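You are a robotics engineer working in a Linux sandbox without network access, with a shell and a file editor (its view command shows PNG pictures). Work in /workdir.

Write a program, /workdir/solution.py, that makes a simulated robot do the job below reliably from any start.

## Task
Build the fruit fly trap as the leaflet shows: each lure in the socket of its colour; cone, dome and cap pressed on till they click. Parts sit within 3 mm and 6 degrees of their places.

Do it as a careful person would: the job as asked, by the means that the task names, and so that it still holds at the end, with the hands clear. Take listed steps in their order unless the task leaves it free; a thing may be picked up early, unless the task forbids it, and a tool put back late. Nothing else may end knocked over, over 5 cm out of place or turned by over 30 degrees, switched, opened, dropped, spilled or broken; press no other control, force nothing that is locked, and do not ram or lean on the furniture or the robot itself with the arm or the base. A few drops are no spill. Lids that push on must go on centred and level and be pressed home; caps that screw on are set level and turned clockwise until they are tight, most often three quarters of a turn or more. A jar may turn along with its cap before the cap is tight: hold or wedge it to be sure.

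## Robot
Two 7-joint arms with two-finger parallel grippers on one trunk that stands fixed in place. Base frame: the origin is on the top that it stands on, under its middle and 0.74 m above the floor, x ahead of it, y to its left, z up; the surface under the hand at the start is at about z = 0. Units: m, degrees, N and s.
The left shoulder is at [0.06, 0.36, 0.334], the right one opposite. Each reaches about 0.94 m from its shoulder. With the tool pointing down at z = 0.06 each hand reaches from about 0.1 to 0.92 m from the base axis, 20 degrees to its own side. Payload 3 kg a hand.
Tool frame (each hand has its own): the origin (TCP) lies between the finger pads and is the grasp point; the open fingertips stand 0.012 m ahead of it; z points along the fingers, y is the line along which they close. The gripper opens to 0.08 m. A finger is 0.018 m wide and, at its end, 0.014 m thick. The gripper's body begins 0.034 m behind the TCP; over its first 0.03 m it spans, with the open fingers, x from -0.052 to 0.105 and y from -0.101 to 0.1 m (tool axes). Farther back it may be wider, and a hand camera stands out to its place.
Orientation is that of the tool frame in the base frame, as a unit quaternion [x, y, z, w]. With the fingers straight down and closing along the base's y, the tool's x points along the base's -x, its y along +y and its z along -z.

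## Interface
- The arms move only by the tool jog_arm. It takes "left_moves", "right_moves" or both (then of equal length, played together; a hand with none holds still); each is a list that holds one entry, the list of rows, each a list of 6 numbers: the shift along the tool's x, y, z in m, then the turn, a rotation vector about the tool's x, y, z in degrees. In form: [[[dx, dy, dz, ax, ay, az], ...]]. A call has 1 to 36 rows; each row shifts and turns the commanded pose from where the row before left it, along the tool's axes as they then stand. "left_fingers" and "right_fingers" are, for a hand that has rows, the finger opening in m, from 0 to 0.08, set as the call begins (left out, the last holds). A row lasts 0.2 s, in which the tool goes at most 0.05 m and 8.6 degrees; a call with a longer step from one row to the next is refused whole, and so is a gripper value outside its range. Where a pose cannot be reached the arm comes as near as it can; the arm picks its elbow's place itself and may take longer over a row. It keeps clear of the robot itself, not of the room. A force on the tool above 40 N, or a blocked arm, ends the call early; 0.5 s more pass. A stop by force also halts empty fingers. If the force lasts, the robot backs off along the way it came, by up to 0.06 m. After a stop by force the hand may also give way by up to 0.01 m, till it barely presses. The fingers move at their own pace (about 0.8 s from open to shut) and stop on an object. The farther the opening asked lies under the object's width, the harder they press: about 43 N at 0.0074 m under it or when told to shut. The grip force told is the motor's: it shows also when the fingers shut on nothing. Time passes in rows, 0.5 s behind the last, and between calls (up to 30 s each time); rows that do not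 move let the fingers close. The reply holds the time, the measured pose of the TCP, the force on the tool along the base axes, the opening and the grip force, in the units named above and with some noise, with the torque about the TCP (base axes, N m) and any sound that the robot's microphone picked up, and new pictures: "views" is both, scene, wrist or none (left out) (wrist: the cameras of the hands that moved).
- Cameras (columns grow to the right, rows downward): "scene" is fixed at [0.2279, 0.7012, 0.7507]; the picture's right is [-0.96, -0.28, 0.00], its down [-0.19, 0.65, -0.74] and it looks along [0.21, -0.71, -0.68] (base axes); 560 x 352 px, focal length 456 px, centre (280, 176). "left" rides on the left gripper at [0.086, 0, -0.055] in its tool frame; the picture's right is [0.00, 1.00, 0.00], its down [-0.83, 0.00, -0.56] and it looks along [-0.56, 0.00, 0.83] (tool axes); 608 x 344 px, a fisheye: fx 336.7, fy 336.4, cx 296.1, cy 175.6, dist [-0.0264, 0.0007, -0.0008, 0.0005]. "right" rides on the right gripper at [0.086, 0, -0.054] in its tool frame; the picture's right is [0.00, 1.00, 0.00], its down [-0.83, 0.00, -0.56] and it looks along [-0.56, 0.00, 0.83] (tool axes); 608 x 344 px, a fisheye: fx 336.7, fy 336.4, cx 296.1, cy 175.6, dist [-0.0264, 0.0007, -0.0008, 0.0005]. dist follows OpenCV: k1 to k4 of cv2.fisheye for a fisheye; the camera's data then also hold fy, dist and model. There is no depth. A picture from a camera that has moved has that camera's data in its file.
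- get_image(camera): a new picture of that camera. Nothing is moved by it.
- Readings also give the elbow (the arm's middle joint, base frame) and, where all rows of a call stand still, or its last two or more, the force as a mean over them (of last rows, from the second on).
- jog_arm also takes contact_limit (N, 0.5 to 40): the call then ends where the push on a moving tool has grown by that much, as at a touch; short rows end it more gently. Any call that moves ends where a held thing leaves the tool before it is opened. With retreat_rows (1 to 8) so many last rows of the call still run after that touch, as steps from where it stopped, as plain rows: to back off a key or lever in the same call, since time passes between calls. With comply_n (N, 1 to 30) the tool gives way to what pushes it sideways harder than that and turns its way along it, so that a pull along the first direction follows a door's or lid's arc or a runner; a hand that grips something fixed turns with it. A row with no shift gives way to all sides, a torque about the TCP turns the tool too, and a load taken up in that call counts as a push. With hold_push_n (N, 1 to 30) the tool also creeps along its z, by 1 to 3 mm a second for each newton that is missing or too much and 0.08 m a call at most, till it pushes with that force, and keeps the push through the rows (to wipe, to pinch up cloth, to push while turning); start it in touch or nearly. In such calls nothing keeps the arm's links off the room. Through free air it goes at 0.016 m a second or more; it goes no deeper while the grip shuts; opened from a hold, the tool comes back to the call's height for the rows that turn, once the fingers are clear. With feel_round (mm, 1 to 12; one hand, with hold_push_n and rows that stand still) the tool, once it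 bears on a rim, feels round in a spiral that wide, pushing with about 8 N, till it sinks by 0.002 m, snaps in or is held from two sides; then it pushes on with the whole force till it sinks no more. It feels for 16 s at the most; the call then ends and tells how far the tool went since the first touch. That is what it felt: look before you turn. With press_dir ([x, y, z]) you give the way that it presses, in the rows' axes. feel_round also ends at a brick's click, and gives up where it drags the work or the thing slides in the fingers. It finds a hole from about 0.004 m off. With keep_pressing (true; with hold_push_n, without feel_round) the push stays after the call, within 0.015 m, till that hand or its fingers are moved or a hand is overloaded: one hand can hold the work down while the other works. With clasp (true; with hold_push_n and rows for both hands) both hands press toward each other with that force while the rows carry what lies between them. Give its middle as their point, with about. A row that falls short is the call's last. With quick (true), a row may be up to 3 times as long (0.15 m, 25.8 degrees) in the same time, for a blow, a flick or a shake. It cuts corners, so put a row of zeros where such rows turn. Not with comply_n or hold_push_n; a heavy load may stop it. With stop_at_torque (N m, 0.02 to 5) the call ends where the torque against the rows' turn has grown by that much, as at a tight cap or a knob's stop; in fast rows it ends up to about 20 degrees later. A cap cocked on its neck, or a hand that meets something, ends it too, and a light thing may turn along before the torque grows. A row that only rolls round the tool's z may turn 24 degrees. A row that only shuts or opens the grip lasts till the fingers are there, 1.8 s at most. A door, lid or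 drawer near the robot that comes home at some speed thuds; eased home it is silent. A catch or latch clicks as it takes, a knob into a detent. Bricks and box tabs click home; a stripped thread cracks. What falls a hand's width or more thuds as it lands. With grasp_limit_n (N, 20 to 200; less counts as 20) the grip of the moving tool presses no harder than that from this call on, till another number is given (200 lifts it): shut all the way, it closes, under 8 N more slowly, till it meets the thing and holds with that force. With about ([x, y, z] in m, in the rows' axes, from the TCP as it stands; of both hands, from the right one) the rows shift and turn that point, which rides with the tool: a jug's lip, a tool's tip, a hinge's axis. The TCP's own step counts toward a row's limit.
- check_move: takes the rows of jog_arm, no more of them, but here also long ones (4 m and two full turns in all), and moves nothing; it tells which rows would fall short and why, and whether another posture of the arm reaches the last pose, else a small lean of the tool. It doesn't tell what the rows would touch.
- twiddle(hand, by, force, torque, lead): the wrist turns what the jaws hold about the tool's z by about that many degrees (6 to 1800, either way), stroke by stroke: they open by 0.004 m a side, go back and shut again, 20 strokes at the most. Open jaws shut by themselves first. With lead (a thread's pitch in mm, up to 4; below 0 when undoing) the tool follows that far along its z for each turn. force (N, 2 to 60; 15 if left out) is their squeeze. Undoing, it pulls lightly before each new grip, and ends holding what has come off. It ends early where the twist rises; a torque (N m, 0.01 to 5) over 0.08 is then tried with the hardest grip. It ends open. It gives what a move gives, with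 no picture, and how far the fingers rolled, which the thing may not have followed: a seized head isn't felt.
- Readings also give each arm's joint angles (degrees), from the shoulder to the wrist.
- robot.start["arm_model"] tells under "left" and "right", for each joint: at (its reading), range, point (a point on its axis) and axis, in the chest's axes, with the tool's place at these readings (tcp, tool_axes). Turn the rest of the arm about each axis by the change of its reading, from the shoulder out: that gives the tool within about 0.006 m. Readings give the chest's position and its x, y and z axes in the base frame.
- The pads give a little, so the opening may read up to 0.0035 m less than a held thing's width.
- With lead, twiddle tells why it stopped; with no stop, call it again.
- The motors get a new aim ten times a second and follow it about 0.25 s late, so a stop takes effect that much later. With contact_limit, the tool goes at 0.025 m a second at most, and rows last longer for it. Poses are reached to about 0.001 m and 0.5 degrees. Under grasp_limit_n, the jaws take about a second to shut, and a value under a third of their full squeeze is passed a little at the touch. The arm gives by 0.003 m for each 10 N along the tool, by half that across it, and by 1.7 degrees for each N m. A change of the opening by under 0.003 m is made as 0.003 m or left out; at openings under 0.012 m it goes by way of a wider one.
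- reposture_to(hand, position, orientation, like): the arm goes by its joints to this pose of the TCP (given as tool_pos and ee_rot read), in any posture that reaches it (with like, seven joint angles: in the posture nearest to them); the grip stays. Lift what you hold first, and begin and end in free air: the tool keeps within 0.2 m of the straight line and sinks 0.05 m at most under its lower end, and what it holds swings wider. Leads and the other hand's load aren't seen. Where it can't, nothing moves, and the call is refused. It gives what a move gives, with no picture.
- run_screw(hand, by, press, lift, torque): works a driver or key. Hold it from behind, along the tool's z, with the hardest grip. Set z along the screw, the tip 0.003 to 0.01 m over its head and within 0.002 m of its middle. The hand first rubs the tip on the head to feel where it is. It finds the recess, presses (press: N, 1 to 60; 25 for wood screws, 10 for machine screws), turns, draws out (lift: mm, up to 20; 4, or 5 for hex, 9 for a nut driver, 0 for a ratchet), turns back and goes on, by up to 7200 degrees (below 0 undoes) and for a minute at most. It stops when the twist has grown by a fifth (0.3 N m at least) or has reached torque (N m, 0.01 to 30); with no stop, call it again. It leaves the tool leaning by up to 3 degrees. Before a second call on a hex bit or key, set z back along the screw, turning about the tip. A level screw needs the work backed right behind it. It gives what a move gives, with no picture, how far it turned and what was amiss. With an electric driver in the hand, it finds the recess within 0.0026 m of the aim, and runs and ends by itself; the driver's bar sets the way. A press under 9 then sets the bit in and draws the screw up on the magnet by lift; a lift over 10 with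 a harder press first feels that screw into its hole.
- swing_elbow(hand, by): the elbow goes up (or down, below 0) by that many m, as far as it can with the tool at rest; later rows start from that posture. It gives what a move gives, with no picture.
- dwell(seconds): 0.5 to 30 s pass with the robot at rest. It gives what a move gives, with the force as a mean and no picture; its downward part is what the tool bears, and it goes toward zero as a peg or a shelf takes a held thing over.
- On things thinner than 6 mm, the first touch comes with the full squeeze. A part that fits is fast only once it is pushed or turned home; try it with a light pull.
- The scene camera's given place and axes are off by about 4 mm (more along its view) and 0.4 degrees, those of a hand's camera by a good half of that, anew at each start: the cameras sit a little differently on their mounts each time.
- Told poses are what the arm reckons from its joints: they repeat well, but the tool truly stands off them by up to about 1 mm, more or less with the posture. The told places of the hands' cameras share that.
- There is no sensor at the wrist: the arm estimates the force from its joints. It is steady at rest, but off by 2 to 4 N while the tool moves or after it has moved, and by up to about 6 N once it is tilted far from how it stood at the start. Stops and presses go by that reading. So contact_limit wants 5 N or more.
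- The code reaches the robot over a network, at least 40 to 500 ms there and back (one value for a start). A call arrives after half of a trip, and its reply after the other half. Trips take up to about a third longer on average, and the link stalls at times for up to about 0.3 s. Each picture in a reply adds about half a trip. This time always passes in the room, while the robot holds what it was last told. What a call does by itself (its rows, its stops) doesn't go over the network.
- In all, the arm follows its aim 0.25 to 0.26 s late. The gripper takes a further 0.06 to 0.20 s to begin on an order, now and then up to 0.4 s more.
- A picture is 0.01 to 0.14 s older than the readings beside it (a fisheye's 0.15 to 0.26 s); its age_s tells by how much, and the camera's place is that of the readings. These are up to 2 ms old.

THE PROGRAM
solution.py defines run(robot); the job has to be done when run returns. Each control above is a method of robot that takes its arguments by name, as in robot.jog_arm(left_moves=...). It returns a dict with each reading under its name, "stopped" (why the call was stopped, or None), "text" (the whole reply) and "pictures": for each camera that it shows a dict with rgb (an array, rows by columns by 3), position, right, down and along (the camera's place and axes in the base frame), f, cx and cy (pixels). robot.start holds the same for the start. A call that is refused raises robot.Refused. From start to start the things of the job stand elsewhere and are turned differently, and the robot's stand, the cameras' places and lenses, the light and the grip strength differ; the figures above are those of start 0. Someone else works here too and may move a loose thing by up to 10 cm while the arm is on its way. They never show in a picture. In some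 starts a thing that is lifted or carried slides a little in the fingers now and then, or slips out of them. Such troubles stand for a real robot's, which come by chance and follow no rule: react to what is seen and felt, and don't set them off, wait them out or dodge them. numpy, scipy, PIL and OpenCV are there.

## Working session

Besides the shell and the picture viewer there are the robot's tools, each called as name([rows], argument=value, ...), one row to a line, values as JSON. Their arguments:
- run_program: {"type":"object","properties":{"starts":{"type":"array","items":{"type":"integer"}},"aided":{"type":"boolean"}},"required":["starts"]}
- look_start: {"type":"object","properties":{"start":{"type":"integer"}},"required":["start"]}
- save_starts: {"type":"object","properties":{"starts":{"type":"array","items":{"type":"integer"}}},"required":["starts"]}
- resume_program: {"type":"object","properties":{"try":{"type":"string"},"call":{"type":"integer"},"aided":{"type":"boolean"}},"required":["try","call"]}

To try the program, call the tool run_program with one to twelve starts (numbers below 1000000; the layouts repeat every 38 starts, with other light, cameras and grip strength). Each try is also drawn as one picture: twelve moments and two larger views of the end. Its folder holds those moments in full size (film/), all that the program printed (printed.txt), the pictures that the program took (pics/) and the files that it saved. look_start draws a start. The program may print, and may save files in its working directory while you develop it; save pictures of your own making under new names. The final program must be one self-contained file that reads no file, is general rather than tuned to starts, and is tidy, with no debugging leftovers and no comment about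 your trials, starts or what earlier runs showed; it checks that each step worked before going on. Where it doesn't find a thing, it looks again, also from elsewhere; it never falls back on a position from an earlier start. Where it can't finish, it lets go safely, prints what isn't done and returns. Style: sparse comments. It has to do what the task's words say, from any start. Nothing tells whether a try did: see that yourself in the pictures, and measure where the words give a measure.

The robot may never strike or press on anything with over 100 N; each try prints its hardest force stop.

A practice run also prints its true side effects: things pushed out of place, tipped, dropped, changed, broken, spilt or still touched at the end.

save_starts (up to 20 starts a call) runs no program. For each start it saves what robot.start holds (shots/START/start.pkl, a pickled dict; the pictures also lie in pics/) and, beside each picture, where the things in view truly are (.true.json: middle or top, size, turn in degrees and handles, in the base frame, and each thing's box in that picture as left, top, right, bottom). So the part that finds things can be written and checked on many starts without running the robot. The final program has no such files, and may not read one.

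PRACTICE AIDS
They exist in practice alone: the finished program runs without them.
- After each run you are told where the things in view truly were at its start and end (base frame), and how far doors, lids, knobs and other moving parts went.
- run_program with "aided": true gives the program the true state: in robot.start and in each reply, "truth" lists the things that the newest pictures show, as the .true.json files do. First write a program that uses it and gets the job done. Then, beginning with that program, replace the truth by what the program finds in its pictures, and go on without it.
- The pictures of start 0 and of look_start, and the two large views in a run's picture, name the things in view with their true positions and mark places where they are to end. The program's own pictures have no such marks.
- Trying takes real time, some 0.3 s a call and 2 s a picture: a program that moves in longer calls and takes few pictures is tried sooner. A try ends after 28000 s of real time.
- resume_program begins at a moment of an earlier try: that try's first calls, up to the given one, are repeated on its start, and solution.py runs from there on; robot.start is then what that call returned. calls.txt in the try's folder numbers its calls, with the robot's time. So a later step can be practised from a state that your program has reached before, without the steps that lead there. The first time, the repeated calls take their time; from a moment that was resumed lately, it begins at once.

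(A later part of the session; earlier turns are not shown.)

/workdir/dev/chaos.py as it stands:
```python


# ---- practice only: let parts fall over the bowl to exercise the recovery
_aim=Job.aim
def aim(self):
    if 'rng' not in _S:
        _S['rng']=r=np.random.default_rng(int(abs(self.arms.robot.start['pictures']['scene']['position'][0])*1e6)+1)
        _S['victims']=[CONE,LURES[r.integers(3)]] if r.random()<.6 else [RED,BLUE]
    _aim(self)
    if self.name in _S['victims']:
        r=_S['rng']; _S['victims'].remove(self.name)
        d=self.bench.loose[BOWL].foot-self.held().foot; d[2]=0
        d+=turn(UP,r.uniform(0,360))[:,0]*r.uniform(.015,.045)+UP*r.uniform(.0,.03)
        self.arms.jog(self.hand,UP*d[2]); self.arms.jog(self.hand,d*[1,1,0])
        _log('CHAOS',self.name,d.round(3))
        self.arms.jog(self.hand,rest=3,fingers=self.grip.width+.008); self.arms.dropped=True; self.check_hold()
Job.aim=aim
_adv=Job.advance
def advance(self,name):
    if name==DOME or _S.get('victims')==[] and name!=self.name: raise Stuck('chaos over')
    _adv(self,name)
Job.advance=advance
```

run_program(starts=[0,3,5,9,13,36,37,22], aided=true)

```text
start 0: the program ran to its end; ended at 199 s after 85 calls; force stops 0; side effects: none; picture: runs/025_start0/film.png
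truly, at the start (base frame, m): trap bowl middle [0.255, 0.109, 0.024], turned 33.0 degrees; red lure middle [0.134, 0.248, 0.032], turned -21.0 degrees; white lure middle [0.39, 0.163, 0.032], turned 127.0 degrees; blue lure middle [0.46, 0.259, 0.032], turned -71.0 degrees; green wick cage middle [0.173, -0.271, 0.027], turned -40.0 degrees; pink wick middle [0.292, -0.267, 0.03], turned -176.0 degrees; black entry cone middle [0.45, 0.074, 0.015], turned 170.0 degrees; clear dome middle [0.265, -0.1, 0.054], turned -121.0 degrees; green hanger cap middle [0.429, -0.105, 0.028], turned -72.0 degrees; leaflet middle [0.659, 0.142, 0.133], turned -94.0 degrees
truly, at the end (base frame, m): trap bowl middle [0.255, 0.11, 0.024], turned 33.0 degrees; red lure middle [0.213, 0.108, 0.012], turned 1.0 degrees; white lure middle [0.39, 0.163, 0.032], turned 127.0 degrees; blue lure middle [0.46, 0.259, 0.032], turned -71.0 degrees; green wick cage middle [0.173, -0.271, 0.027], turned -40.0 degrees; pink wick middle [0.292, -0.267, 0.03], turned -176.0 degrees; black entry cone middle [0.255, 0.11, 0.049], turned 138.0 degrees; clear dome middle [0.265, -0.1, 0.054], turned -121.0 degrees; green hanger cap middle [0.429, -0.105, 0.028], turned -72.0 degrees
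Trying again: the red lure left the fingers.
Not fitted: red lure, white lure, blue lure, dome, cage, wick, cap, because no hand can get at the red lure.

start 3: the program ran to its end; ended at 501 s after 226 calls; force stops 0; side effects: none; picture: runs/025_start3/film.png
truly, at the start (base frame, m): trap bowl middle [0.153, 0.135, 0.024], turned 85.0 degrees; red lure middle [0.462, 0.106, 0.032], turned -55.0 degrees; white lure middle [0.4, 0.259, 0.032], turned 147.0 degrees; blue lure middle [0.339, 0.368, 0.032], turned 8.0 degrees; green wick cage middle [0.276, -0.201, 0.027], turned 178.0 degrees; pink wick middle [0.274, -0.251, 0.03], turned 47.0 degrees; black entry cone middle [0.314, 0.286, 0.015], turned -176.0 degrees; clear dome middle [0.311, -0.038, 0.054], turned 162.0 degrees; green hanger cap middle [0.341, 0.105, 0.028], turned 7.0 degrees; leaflet middle [0.641, 0.338, 0.133], turned -80.0 degrees
truly, at the end (base frame, m): trap bowl middle [0.154, 0.13, 0.024], turned 86.0 degrees; red lure middle [0.114, 0.133, 0.036], turned -55.0 degrees; white lure middle [0.172, 0.095, 0.036], turned -174.0 degrees; blue lure middle [0.122, 0.105, 0.036], turned 36.0 degrees; green wick cage middle [0.276, -0.201, 0.027], turned 178.0 degrees; pink wick middle [0.274, -0.251, 0.03], turned 47.0 degrees; black entry cone middle [0.154, 0.13, 0.049], turned -127.0 degrees; clear dome middle [0.311, -0.038, 0.054], turned 162.0 degrees; green hanger cap middle [0.341, 0.105, 0.028], turned 7.0 degrees
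Trying again: the cone left the fingers.
Trying again: the hand did not get down to the cone.
Trying again: the blue lure left the fingers.
Not fitted: blue lure, dome, cage, wick, cap, because no hand can get at the blue lure.

start 5: the program ran to its end; ended at 380 s after 164 calls; force stops 0; side effects: none; picture: runs/025_start5/film.png
truly, at the start (base frame, m): trap bowl middle [0.227, 0.009, 0.024], turned 132.0 degrees; red lure middle [0.295, -0.135, 0.032], turned 159.0 degrees; white lure middle [0.37, 0.348, 0.032], turned 119.0 degrees; blue lure middle [0.392, -0.046, 0.032], turned 35.0 degrees; green wick cage middle [0.486, -0.351, 0.027], turned 110.0 degrees; pink wick middle [0.298, -0.336, 0.03], turned 147.0 degrees; black entry cone middle [0.384, 0.184, 0.015], turned -67.0 degrees; clear dome middle [0.373, -0.231, 0.054], turned 3.0 degrees; green hanger cap middle [0.386, 0.088, 0.028], turned -144.0 degrees; leaflet middle [0.645, -0.002, 0.133], turned -89.0 degrees
truly, at the end (base frame, m): trap bowl middle [0.23, 0.016, 0.024], turned 133.0 degrees; red lure middle [0.242, -0.014, 0.022], turned -120.0 degrees; white lure middle [0.37, 0.348, 0.032], turned 119.0 degrees; blue lure middle [0.54, 0.36, 0.032], turned 86.0 degrees; green wick cage middle [0.486, -0.351, 0.027], turned 110.0 degrees; pink wick middle [0.298, -0.336, 0.03], turned 147.0 degrees; black entry cone middle [0.23, 0.016, 0.049], turned 11.0 degrees; clear dome middle [0.373, -0.231, 0.054], turned 3.0 degrees; green hanger cap middle [0.386, 0.088, 0.028], turned -144.0 degrees
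Trying again: the cone left the fingers.
Trying again: the red lure left the fingers.
Not fitted: red lure, white lure, blue lure, dome, cage, wick, cap, because no hand can get at the red lure.

start 9: the program ran to its end; ended at 161 s after 62 calls; force stops 0; side effects: none; picture: runs/025_start9/film.png
truly, at the start (base frame, m): trap bowl middle [0.166, 0.032, 0.024], turned 46.0 degrees; red lure middle [0.179, 0.407, 0.032], turned 60.0 degrees; white lure middle [0.351, 0.599, 0.032], turned 37.0 degrees; blue lure middle [0.331, 0.34, 0.032], turned 46.0 degrees; green wick cage middle [0.157, -0.207, 0.027], turned 44.0 degrees; pink wick middle [0.239, -0.177, 0.03], turned -33.0 degrees; black entry cone middle [0.41, 0.124, 0.015], turned -3.0 degrees; clear dome middle [0.436, -0.076, 0.054], turned -147.0 degrees; green hanger cap middle [0.32, 0.272, 0.028], turned -119.0 degrees; leaflet middle [0.564, 0.279, 0.133], turned -93.0 degrees
truly, at the end (base frame, m): trap bowl middle [0.167, 0.032, 0.024], turned 46.0 degrees; red lure middle [0.179, 0.407, 0.032], turned 60.0 degrees; white lure middle [0.351, 0.599, 0.032], turned 37.0 degrees; blue lure middle [0.331, 0.34, 0.032], turned 46.0 degrees; green wick cage middle [0.157, -0.207, 0.027], turned 44.0 degrees; pink wick middle [0.239, -0.177, 0.03], turned -33.0 degrees; black entry cone middle [0.182, 0.071, 0.019], turned 180.0 degrees; clear dome middle [0.436, -0.076, 0.054], turned -147.0 degrees; green hanger cap middle [0.32, 0.272, 0.028], turned -119.0 degrees
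Trying again: the cone left the fingers.
Not fitted: cone, red lure, white lure, blue lure, dome, cage, wick, cap, because no hand can get at the cone.

start 13: the program ran to its end; ended at 226 s after 94 calls; force stops 0; side effects: none; picture: runs/025_start13/film.png
truly, at the start (base frame, m): trap bowl middle [0.175, -0.077, 0.024], turned -68.0 degrees; red lure middle [0.463, 0.115, 0.032], turned 16.0 degrees; white lure middle [0.172, 0.095, 0.032], turned 27.0 degrees; blue lure middle [0.371, 0.179, 0.032], turned -155.0 degrees; green wick cage middle [0.44, -0.28, 0.027], turned 132.0 degrees; pink wick middle [0.343, -0.113, 0.03], turned -28.0 degrees; black entry cone middle [0.435, 0.042, 0.015], turned -143.0 degrees; clear dome middle [0.217, -0.448, 0.054], turned 4.0 degrees; green hanger cap middle [0.321, -0.008, 0.028], turned 33.0 degrees; leaflet middle [0.643, 0.014, 0.133], turned -86.0 degrees
truly, at the end (base frame, m): trap bowl middle [0.175, -0.078, 0.024], turned -67.0 degrees; red lure middle [0.463, 0.115, 0.032], turned 16.0 degrees; white lure middle [0.172, 0.095, 0.032], turned 27.0 degrees; blue lure middle [0.371, 0.179, 0.032], turned -155.0 degrees; green wick cage middle [0.44, -0.28, 0.027], turned 132.0 degrees; pink wick middle [0.461, 0.359, 0.03], turned 37.0 degrees; black entry cone middle [0.212, -0.097, 0.019], turned -103.0 degrees; clear dome middle [0.217, -0.448, 0.054], turned 4.0 degrees; green hanger cap middle [0.399, -0.06, 0.028], turned -11.0 degrees
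Trying again: the cone left the fingers.
Not fitted: cone, red lure, white lure, blue lure, dome, cage, wick, cap, because no hand can get at the cone.

start 36: the program ran to its end; ended at 718 s after 307 calls; force stops 0; side effects: none; picture: runs/025_start36/film.png
truly, at the start (base frame, m): trap bowl middle [0.312, 0.235, 0.024], turned 112.0 degrees; red lure middle [0.44, 0.225, 0.032], turned 87.0 degrees; white lure middle [0.3, 0.464, 0.032], turned 114.0 degrees; blue lure middle [0.491, 0.067, 0.032], turned 110.0 degrees; green wick cage middle [0.103, -0.227, 0.027], turned 21.0 degrees; pink wick middle [0.376, 0.065, 0.03], turned 152.0 degrees; black entry cone middle [0.393, 0.0, 0.015], turned 149.0 degrees; clear dome middle [0.391, -0.166, 0.054], turned -61.0 degrees; green hanger cap middle [0.126, 0.117, 0.028], turned 21.0 degrees; leaflet middle [0.591, 0.339, 0.133], turned -93.0 degrees
truly, at the end (base frame, m): trap bowl middle [0.302, 0.234, 0.024], turned 128.0 degrees; red lure middle [0.27, 0.21, 0.036], turned 137.0 degrees; white lure middle [0.339, 0.22, 0.036], turned 24.0 degrees; blue lure middle [0.491, 0.067, 0.032], turned 110.0 degrees; green wick cage middle [0.103, -0.227, 0.027], turned 21.0 degrees; pink wick middle [0.376, 0.065, 0.03], turned 152.0 degrees; black entry cone middle [0.302, 0.234, 0.049], turned -179.0 degrees; clear dome middle [0.391, -0.166, 0.054], turned -61.0 degrees; green hanger cap middle [0.126, 0.117, 0.028], turned 21.0 degrees
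Trying again: the cone left the fingers.
Trying again: the hand did not get down to the cone.
Trying again: the fingers missed the cone.
Trying again: the fingers missed the cone.
Trying again: the white lure left the fingers.
Not fitted: blue lure, dome, cage, wick, cap, because chaos over.

start 37: the program ran to its end; ended at 330 s after 141 calls; force stops 0; side effects: none; picture: runs/025_start37/film.png
truly, at the start (base frame, m): trap bowl middle [0.226, -0.054, 0.024], turned 31.0 degrees; red lure middle [0.496, 0.172, 0.032], turned 10.0 degrees; white lure middle [0.219, 0.226, 0.032], turned 159.0 degrees; blue lure middle [0.272, 0.105, 0.032], turned -58.0 degrees; green wick cage middle [0.228, -0.282, 0.027], turned 37.0 degrees; pink wick middle [0.342, -0.289, 0.03], turned -36.0 degrees; black entry cone middle [0.461, 0.032, 0.015], turned 61.0 degrees; clear dome middle [0.58, -0.274, 0.054], turned 55.0 degrees; green hanger cap middle [0.414, -0.166, 0.028], turned 146.0 degrees; leaflet middle [0.655, 0.067, 0.133], turned -92.0 degrees
truly, at the end (base frame, m): trap bowl middle [0.224, -0.053, 0.024], turned 30.0 degrees; red lure middle [0.233, -0.082, 0.024], turned 174.0 degrees; white lure middle [0.219, 0.226, 0.032], turned 159.0 degrees; blue lure middle [0.272, 0.105, 0.032], turned -58.0 degrees; green wick cage middle [0.228, -0.282, 0.027], turned 37.0 degrees; pink wick middle [0.342, -0.289, 0.03], turned -36.0 degrees; black entry cone middle [0.224, -0.053, 0.049], turned -154.0 degrees; clear dome middle [0.58, -0.274, 0.054], turned 55.0 degrees; green hanger cap middle [0.414, -0.166, 0.028], turned 146.0 degrees
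Trying again: the cone left the fingers.
Trying again: the red lure left the fingers.
Not fitted: red lure, white lure, blue lure, dome, cage, wick, cap, because no hand can get at the red lure.

start 22: the program ran to its end; ended at 198 s after 101 calls; force stops 0; side effects: none; picture: runs/025_start22/film.png
truly, at the start (base frame, m): trap bowl middle [0.221, 0.095, 0.024], turned 140.0 degrees; red lure middle [0.44, 0.203, 0.032], turned 133.0 degrees; green wick cage middle [0.216, -0.288, 0.027], turned 49.0 degrees; pink wick middle [0.454, -0.198, 0.03], turned -60.0 degrees; black entry cone middle [0.507, 0.234, 0.015], turned 54.0 degrees; clear dome middle [0.325, -0.149, 0.054], turned -122.0 degrees; green hanger cap middle [0.461, 0.018, 0.028], turned 127.0 degrees; leaflet middle [0.665, 0.206, 0.133], turned -87.0 degrees
truly, at the end (base frame, m): trap bowl middle [0.22, 0.101, 0.024], turned 140.0 degrees; red lure middle [0.246, 0.131, 0.012], turned -131.0 degrees; white lure middle [0.421, 0.18, 0.032], turned -14.0 degrees; blue lure middle [0.21, 0.346, 0.032], turned -94.0 degrees; green wick cage middle [0.216, -0.288, 0.027], turned 49.0 degrees; pink wick middle [0.454, -0.198, 0.03], turned -60.0 degrees; black entry cone middle [0.22, 0.101, 0.049], turned 77.0 degrees; clear dome middle [0.325, -0.149, 0.054], turned -122.0 degrees; green hanger cap middle [0.461, 0.018, 0.028], turned 127.0 degrees
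Trying again: the red lure left the fingers.
Not fitted: red lure, white lure, blue lure, dome, cage, wick, cap, because no hand can get at the red lure.
```

```bash
cd /workdir && for s in 0 3 5 9 13 36 37 22; do echo "### $s"; grep -v "probe\|press\|confirm bowl\|survey\|NOT SIT\|search\|SLIDE.*insert\|left the fingers" runs/025_start$s/log.txt | awk '/CHAOS/{f=1} f' | grep -v "seek.* 0.00 \|seek.* 0\.[0-5]" | sed 's/  */ /g' | cut -c1-135 | grep -v "lean 0 at\|confirm.*tilt 0/0\|done" | head -34; done
```

```text
### 0
[74 167] CHAOS red lure [ 0.002 -0.027 0.029]
[83 184] propped red lure 3 0.77 [0.213 0.075 0.014] [-0.02 1. -0.03] err [-0.3, -1.0, 0.6] tilt 89/91.8
Not fitted: red lure, white lure, blue lure, dome, cage, wick, cap, because no hand can get at the red lure.
[85 199] end cpu 33
### 3
[49 108] CHAOS cone [-0.027 -0.02 0.029]
[58 127] propped cone 3 0.68 [0.128 0.104 0.026] [-0.25 0.39 -0.89] err [-5.0, 8.9, -8.5] tilt 158/152.4
[58 127] === pick cone right pitch -139 skew -38 doubt 8.1 cost 5.5 lean 120 at [0.124 0.11 0.019]
[60 139] confirm cone True 0.53 [0.1315 0.1009 0.029 ] err [-6.6, 8.7, -0.0] tilt 158/122.6
Trying again: the hand did not get down to the cone.
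[65 145] === pick cone right pitch 139 skew 38 doubt 8.1 cost 5.7 lean 123 at [0.122 0.11 0.021]
[68 159] confirm cone False 0.16 [0.1315 0.1009 0.029 ] err [-5.6, 8.7, -0.0] tilt 159/122.6
[75 170] propped cone 3 0.63 [0.128 0.105 0.033] [-0.04 0.03 -1. ] err [-0.7, 4.4, -2.9] tilt 159/177.4
[75 170] === pick cone right pitch 139 skew -38 doubt 8.1 cost 4.8 lean 120 at [0.124 0.115 0.019]
[77 183] confirm cone False 0.10 [0.1298 0.1034 0.0267] err [-4.5, 13.8, -1.8] tilt 159/120.0
[84 202] propped cone 3 0.78 [0.131 0.103 0.031] [-0.36 0.44 -0.82] err [-2.8, 8.1, -2.2] tilt 159/145.4
[84 202] === pick cone right pitch 155 skew -27 doubt 7.3 cost 4.3 lean 145 at [0.125 0.109 0.019]
[86 220] confirm cone False 0.34 [0.1307 0.1026 0.0311] err [-2.8, 8.1, -2.2] tilt 159/145.4
[94 240] propped cone 3 0.77 [0.131 0.104 0.034] [-0.37 0.38 -0.85] err [-3.0, 8.4, 0.1] tilt 159/148.0
[94 240] === pick cone right pitch -155 skew 27 doubt 8.1 cost 3.4 lean 148 at [0.125 0.109 0.021]
[96 259] confirm cone True 0.59 [0.1305 0.1024 0.033 ] err [-3.0, 7.2, -0.7] tilt 159/147.9
[102 267] set_down [ 0.537 -0.073 0.023] [ 0.22 0.84 -0.5 ]
[105 273] held w 37.8 err [6.1, 2.0, 3.3] tilt 141/119.9 | seen 0.25 d [0.0, 0.0, 0.0] 0.0 err [6.1, 2.0, 3.3] tilt 141/119.9
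[110 280] confirm cone True 0.39 [ 0.5357 -0.086 0.0227] err [-0.4, -1.3, 0.2] tilt 118/120.0
[110 280] === pick cone left pitch 96 cost 0.5 lean 120 at [ 0.539 -0.073 0.015]
[115 297] confirm cone True 0.36 [ 0.5371 -0.0848 0.0227] err [0.0, 0.1, 0.2] tilt 118/120.0
[121 305] set_down [ 0.567 -0.153 0.013] [-0.49 -0.49 0.72]
[124 311] held w 36.3 err [-0.2, 0.2, 0.1] tilt 43/44.0 | seen 0.56 d [-0.1, -0.2, -0.1] 0.8 err [-0.4, -0.1, -0.1] tilt 43/44.7
[142 340] held w 37.2 err [-0.3, 0.3, -0.1] tilt 0/0.1 | seen 0.70 d [-0.3, -0.1, 0.0] 0.4 err [-0.5, 0.2, -0.1] tilt 0/0.4
[168 377] held w 16.8 err [-1.0, 1.0, -0.2] tilt 0/0.3 | seen 0.77 d [0.2, -0.3, 0.1] 0.1 err [-0.8, 0.8, -0.1] tilt 0/0.2
[189 412] held w 17.1 err [0.4, 0.2, -0.3] tilt 1/0.3 | seen 0.82 d [-0.4, 0.5, -0.1] 0.3 err [0.1, 0.6, -0.4] tilt 1/0.1
[212 451] held w 17.1 err [-1.1, 0.2, 0.2] tilt 0/0.1 | seen 0.83 d [-0.4, -0.0, -0.2] 0.0 err [-1.4, 0.1, 0.0] tilt 0/0.1
[216 455] CHAOS blue lure [-0.055 -0.058 0.021]
[217 456] .. ['heard: thud']
[224 467] propped blue lure 3 0.54 [0.124 0.099 0.079] [-0.1 0.24 -0.97] err [-1.0, 2.0, 12.0] tilt 0/165.2
Not fitted: blue lure, dome, cage, wick, cap, because no hand can get at the blue lure.
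[226 501] end cpu 139
### 5
[139 295] CHAOS red lure [0.023 0.01 0.011]
[147 308] propped red lure 3 0.66 [ 0.213 -0.008 0.033] [ 0.92 -0.2 -0.35] err [0.4, 0.0, -0.3] tilt 70/110.3
[155 345] set_down [0.54 0.36 0. ] [0. 0. 1.]
[158 350] held w 16.2 err [0.1, 0.2, -0.3] tilt 0/0.2 | seen 0.81 d [-0.1, 0.1, -0.0] 0.1 err [0.0, 0.3, -0.3] tilt 0/0.1
Not fitted: red lure, white lure, blue lure, dome, cage, wick, cap, because no hand can get at the red lure.
[164 380] end cpu 101
### 9
[48 123] CHAOS cone [0.005 0.021 0.016]
[57 138] propped cone 3 0.47 [0.186 0.07 0.027] [-0.33 -0.53 -0.78] err [-0.9, -8.8, -3.4] tilt 118/141.6
[60 148] propped cone 4 0.52 [0.19 0.061 0.034] [-0.51 0.01 -0.86] err [0.0, -10.2, 1.9] tilt 118/149.6
Not fitted: cone, red lure, white lure, blue lure, dome, cage, wick, cap, because no hand can get at the cone.
[62 161] end cpu 40
### 13
[51 114] CHAOS cone [ 0.023 -0.019 0.01 ]
[59 134] propped cone 3 0.51 [ 0.214 -0.091 0.013] [-0.65 -0.27 0.71] err [-7.5, 2.0, 4.3] tilt 119/44.5
[67 162] set_down [0.46 0.36 0. ] [0. 0. 1.]
[70 168] held w 17.2 err [-1.6, 1.0, -0.1] tilt 0/0.1 | seen 0.54 d [0.4, 0.3, -0.0] 0.4 err [-1.4, 1.2, -0.1] tilt 0/0.3
[85 204] set_down [ 0.4 -0.06 0. ] [0. 0. 1.]
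[87 206] held w 48.1 err [1.0, 1.0, -0.3] tilt 0/0.3 | seen 0.67 d [0.0, 0.1, -0.0] 0.3 err [0.9, 1.1, -0.3] tilt 0/0.6
Not fitted: cone, red lure, white lure, blue lure, dome, cage, wick, cap, because no hand can get at the cone.
[94 226] end cpu 47
### 36
[48 120] CHAOS cone [0.03 0.001 0.027]
[58 142] propped cone 3 0.59 [0.343 0.237 0.011] [0.09 0.57 0.82] err [-4.3, 2.4, 4.2] tilt 119/35.4
[58 142] === pick cone left pitch 144 skew 0 doubt 3.1 cost 15.0 lean 120 at [0.349 0.242 0.019]
[63 160] confirm cone True 0.66 [0.3358 0.2449 0.0259] err [-0.4, -0.7, -0.5] tilt 119/119.2
Trying again: the hand did not get down to the cone.
[79 192] set_down [ 0.46 -0.38 0. ] [0. 0. 1.]
[82 199] held w 16.3 err [-1.0, 0.6, 0.2] tilt 0/0.2 | seen 0.79 d [-0.5, -0.7, -0.1] 0.4 err [-1.4, -0.3, 0.1] tilt 0/0.3
[87 209] === pick cone right pitch -139 skew -38 doubt 8.1 cost 4.3 lean 119 at [0.349 0.242 0.019]
[89 222] confirm cone True 0.56 [0.3359 0.2459 0.0276] err [-0.3, -0.1, 1.3] tilt 119/119.1
[93 227] TRUTH moved bowl [0.313, 0.235, 0.024] [0.308, 0.227, 0.024] 0
[93 227] TRUTH moved cone [0.349, 0.243, 0.019] [0.341, 0.25, 0.022] 151
Trying again: the fingers missed the cone.
[96 234] === pick cone right pitch 139 skew 38 doubt 8.1 cost 3.7 lean 119 at [0.349 0.243 0.02 ]
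[98 248] confirm cone False 0.09 [0.3359 0.2459 0.0276] err [8.7, -7.1, -0.7] tilt 142/119.1
[105 262] propped cone 3 0.53 [0.337 0.258 0.031] [-0.29 -0.85 -0.44] err [-7.0, -4.4, 2.9] tilt 142/116.4
[105 262] === pick cone right pitch 139 skew -38 doubt 8.1 cost 4.8 lean 120 at [0.33 0.245 0.019]
[107 278] confirm cone False 0.22 [0.3383 0.2544 0.0267] err [-10.3, -5.3, -1.8] tilt 142/120.0
[115 298] propped cone 3 0.66 [0.333 0.248 0.039] [ 0.07 -0.01 -1. ] err [-6.1, -1.9, 3.1] tilt 142/176.1
[115 298] === pick cone right pitch -162 skew 0 doubt 3.1 cost 5.4 lean 180 at [0.334 0.248 0.019]
[119 312] confirm cone True 0.54 [0.3334 0.248 0.0332] err [-6.7, -2.0, -2.8] tilt 142/179.6
[123 316] TRUTH moved bowl [0.31, 0.226, 0.024] [0.294, 0.23, 0.024] 0
[123 316] TRUTH moved cone [0.34, 0.25, 0.021] [0.324, 0.261, 0.022] 158
[125 320] TRUTH moved bowl [0.294, 0.23, 0.024] [0.309, 0.23, 0.024] 0
[125 320] TRUTH moved cone [0.324, 0.261, 0.022] [0.319, 0.27, 0.041] 102
[126 322] TRUTH moved cone [0.319, 0.27, 0.041] [0.332, 0.257, 0.019] 180
Trying again: the fingers missed the cone.
[126 324] === pick cone right pitch 162 skew 0 doubt 3.1 cost 5.1 lean 180 at [0.333 0.248 0.018]
[128 334] confirm cone False 0.16 [0.3334 0.248 0.0332] err [1.3, -9.0, -0.8] tilt 180/179.6
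[135 348] propped cone 3 0.71 [0.331 0.256 0.037] [-0.05 0.15 -0.99] err [-2.0, 1.2, 3.7] tilt 180/170.8
[135 348] === pick cone right pitch 162 skew 0 doubt 3.1 cost 3.4 lean 171 at [0.33 0.258 0.023]
[137 361] confirm cone False 0.34 [0.3309 0.2559 0.0375] err [-2.0, 1.2, 3.7] tilt 180/170.8
[144 376] propped cone 3 0.77 [0.331 0.256 0.036] [ 0.02 0.02 -1. ] err [-0.9, -0.5, 2.3] tilt 180/178.2
[144 376] === pick cone left pitch -144 skew 0 doubt 3.1 cost 11.7 lean 178 at [0.331 0.257 0.021]
[150 396] confirm cone True 0.95 [0.3316 0.2562 0.0363] err [-0.1, -0.4, 2.3] tilt 180/178.4
### 37
[49 131] CHAOS cone [-0.02 -0.005 0.018]
[57 146] propped cone 3 0.80 [ 0.188 -0.046 0.035] [ 0.01 0.12 -0.99] err [-18.0, 14.9, -92.6] tilt 0/173.0
[57 146] === pick cone left pitch 162 skew 0 doubt 3.1 cost 3.3 lean 180 at [ 0.188 -0.045 0.019]
[59 162] confirm cone True 0.54 [ 0.188 -0.0459 0.0327] err [-17.7, 13.2, -95.3] tilt 0/178.7
[65 172] set_down [0.451 0.374 0.023] [-0.75 0.43 -0.5 ]
[69 183] held w 35.9 err [-0.2, 2.5, -0.1] tilt 120/120.1 | seen 0.73 d [0.7, -1.7, 0.5] 0.6 err [0.5, 0.7, 0.3] tilt 120/120.6
[74 193] confirm cone True 0.56 [0.4503 0.3718 0.0227] err [0.6, 1.0, 0.2] tilt 119/120.0
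[74 193] === pick cone left pitch 96 cost 1.9 lean 120 at [0.44 0.379 0.015]
[76 204] confirm cone True 0.40 [0.4511 0.3711 0.0227] err [1.5, 0.6, 0.2] tilt 119/120.0
[82 214] set_down [0.45 0.38 0.013] [-0.69 0. 0.72]
[85 222] held w 36.7 err [-0.1, -0.3, 1.5] tilt 43/44.1 | seen 0.62 d [0.1, 0.4, -0.1] 1.2 err [0.2, 0.2, 1.7] tilt 43/43.0
[102 254] held w 36.1 err [0.3, -0.8, 0.2] tilt 0/0.3 | seen 0.64 d [0.4, -0.0, 0.1] 0.2 err [0.7, -0.8, 0.3] tilt 0/0.2
[127 299] held w 17.2 err [1.1, 0.4, 0.1] tilt 0/0.2 | seen 0.71 d [-0.3, -0.1, -0.0] 0.1 err [0.9, 0.3, 0.1] tilt 0/0.2
[131 304] CHAOS red lure [ 0.047 -0.037 0.02 ]
[132 305] .. ['heard: thud']
Not fitted: red lure, white lure, blue lure, dome, cage, wick, cap, because no hand can get at the red lure.
[141 330] end cpu 53
### 22
[75 142] CHAOS red lure [0.023 0.051 0.007]
[83 154] propped red lure 3 0.71 [0.27 0.111 0.014] [-0.75 0.66 -0.04] err [-0.1, 0.7, 0.3] tilt 89/92.2
[91 174] set_down [0.42 0.18 0. ] [0. 0. 1.]
[94 179] held w 17.1 err [-0.6, 0.1, 0.3] tilt 1/0.2 | seen 0.76 d [-0.2, 0.1, 0.0] 0.3 err [-0.7, -0.0, 0.3] tilt 1/0.5
Not fitted: red lure, white lure, blue lure, dome, cage, wick, cap, because no hand can get at the red lure.
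[101 198] end cpu 42
```

```bash
cd /workdir && ls && cat mk.sh && wc -l src/* && ls dev dev/bak
```

```text
dev
mk.sh
montage.py
pics
runs
shots
solution.py
src
start0
tab.py
#!/bin/bash
cd /workdir
if [ "$1" = final ]; then cat src/*.py > solution.py; elif [ "$1" = chaos ]; then cat src/*.py dev/hook.py dev/chaos.py > solution.py; else cat src/*.py dev/hook.py > solution.py; fi
python -c "import ast;ast.parse(open('solution.py').read())"
   49 src/a_head.py
  120 src/b_arm.py
  204 src/c_world.py
   96 src/d_plan.py
  209 src/d_tgrasp.py
  148 src/e_view.py
  321 src/f_fit.py
   79 src/g_arms.py
  114 src/h_bench.py
  362 src/i_job.py
 1702 total
dev:
bak
base.py
cam.py
chaos.py
col.py
col2.py
cover.py
data.py
exp1.py
exp2.py
exp3.py
exp4.py
exp5.py
exp6.py
exp7.py
exp8.py
exp9.py
hook.py
kin.py
lib.py
load.py
mc.py
mc2.py
mc3.py
mont.py
plot.py
pm.py
shape.py
shape2.py
sub.py
sum.py
sv.py
t.py
t10.py
t11.py
t12.py
t13.py
t14.py
t15.py
t16.py
t2.py
t20.py
t21.py
t22.py
t23.py
t24.py
t25.py
t3.py
t4.py
t5.py
t6.py
t7.py
t8.py
t9.py
tab2.py
tplan.py
truth.py
tsurvey.py

dev/bak:
src_024
```

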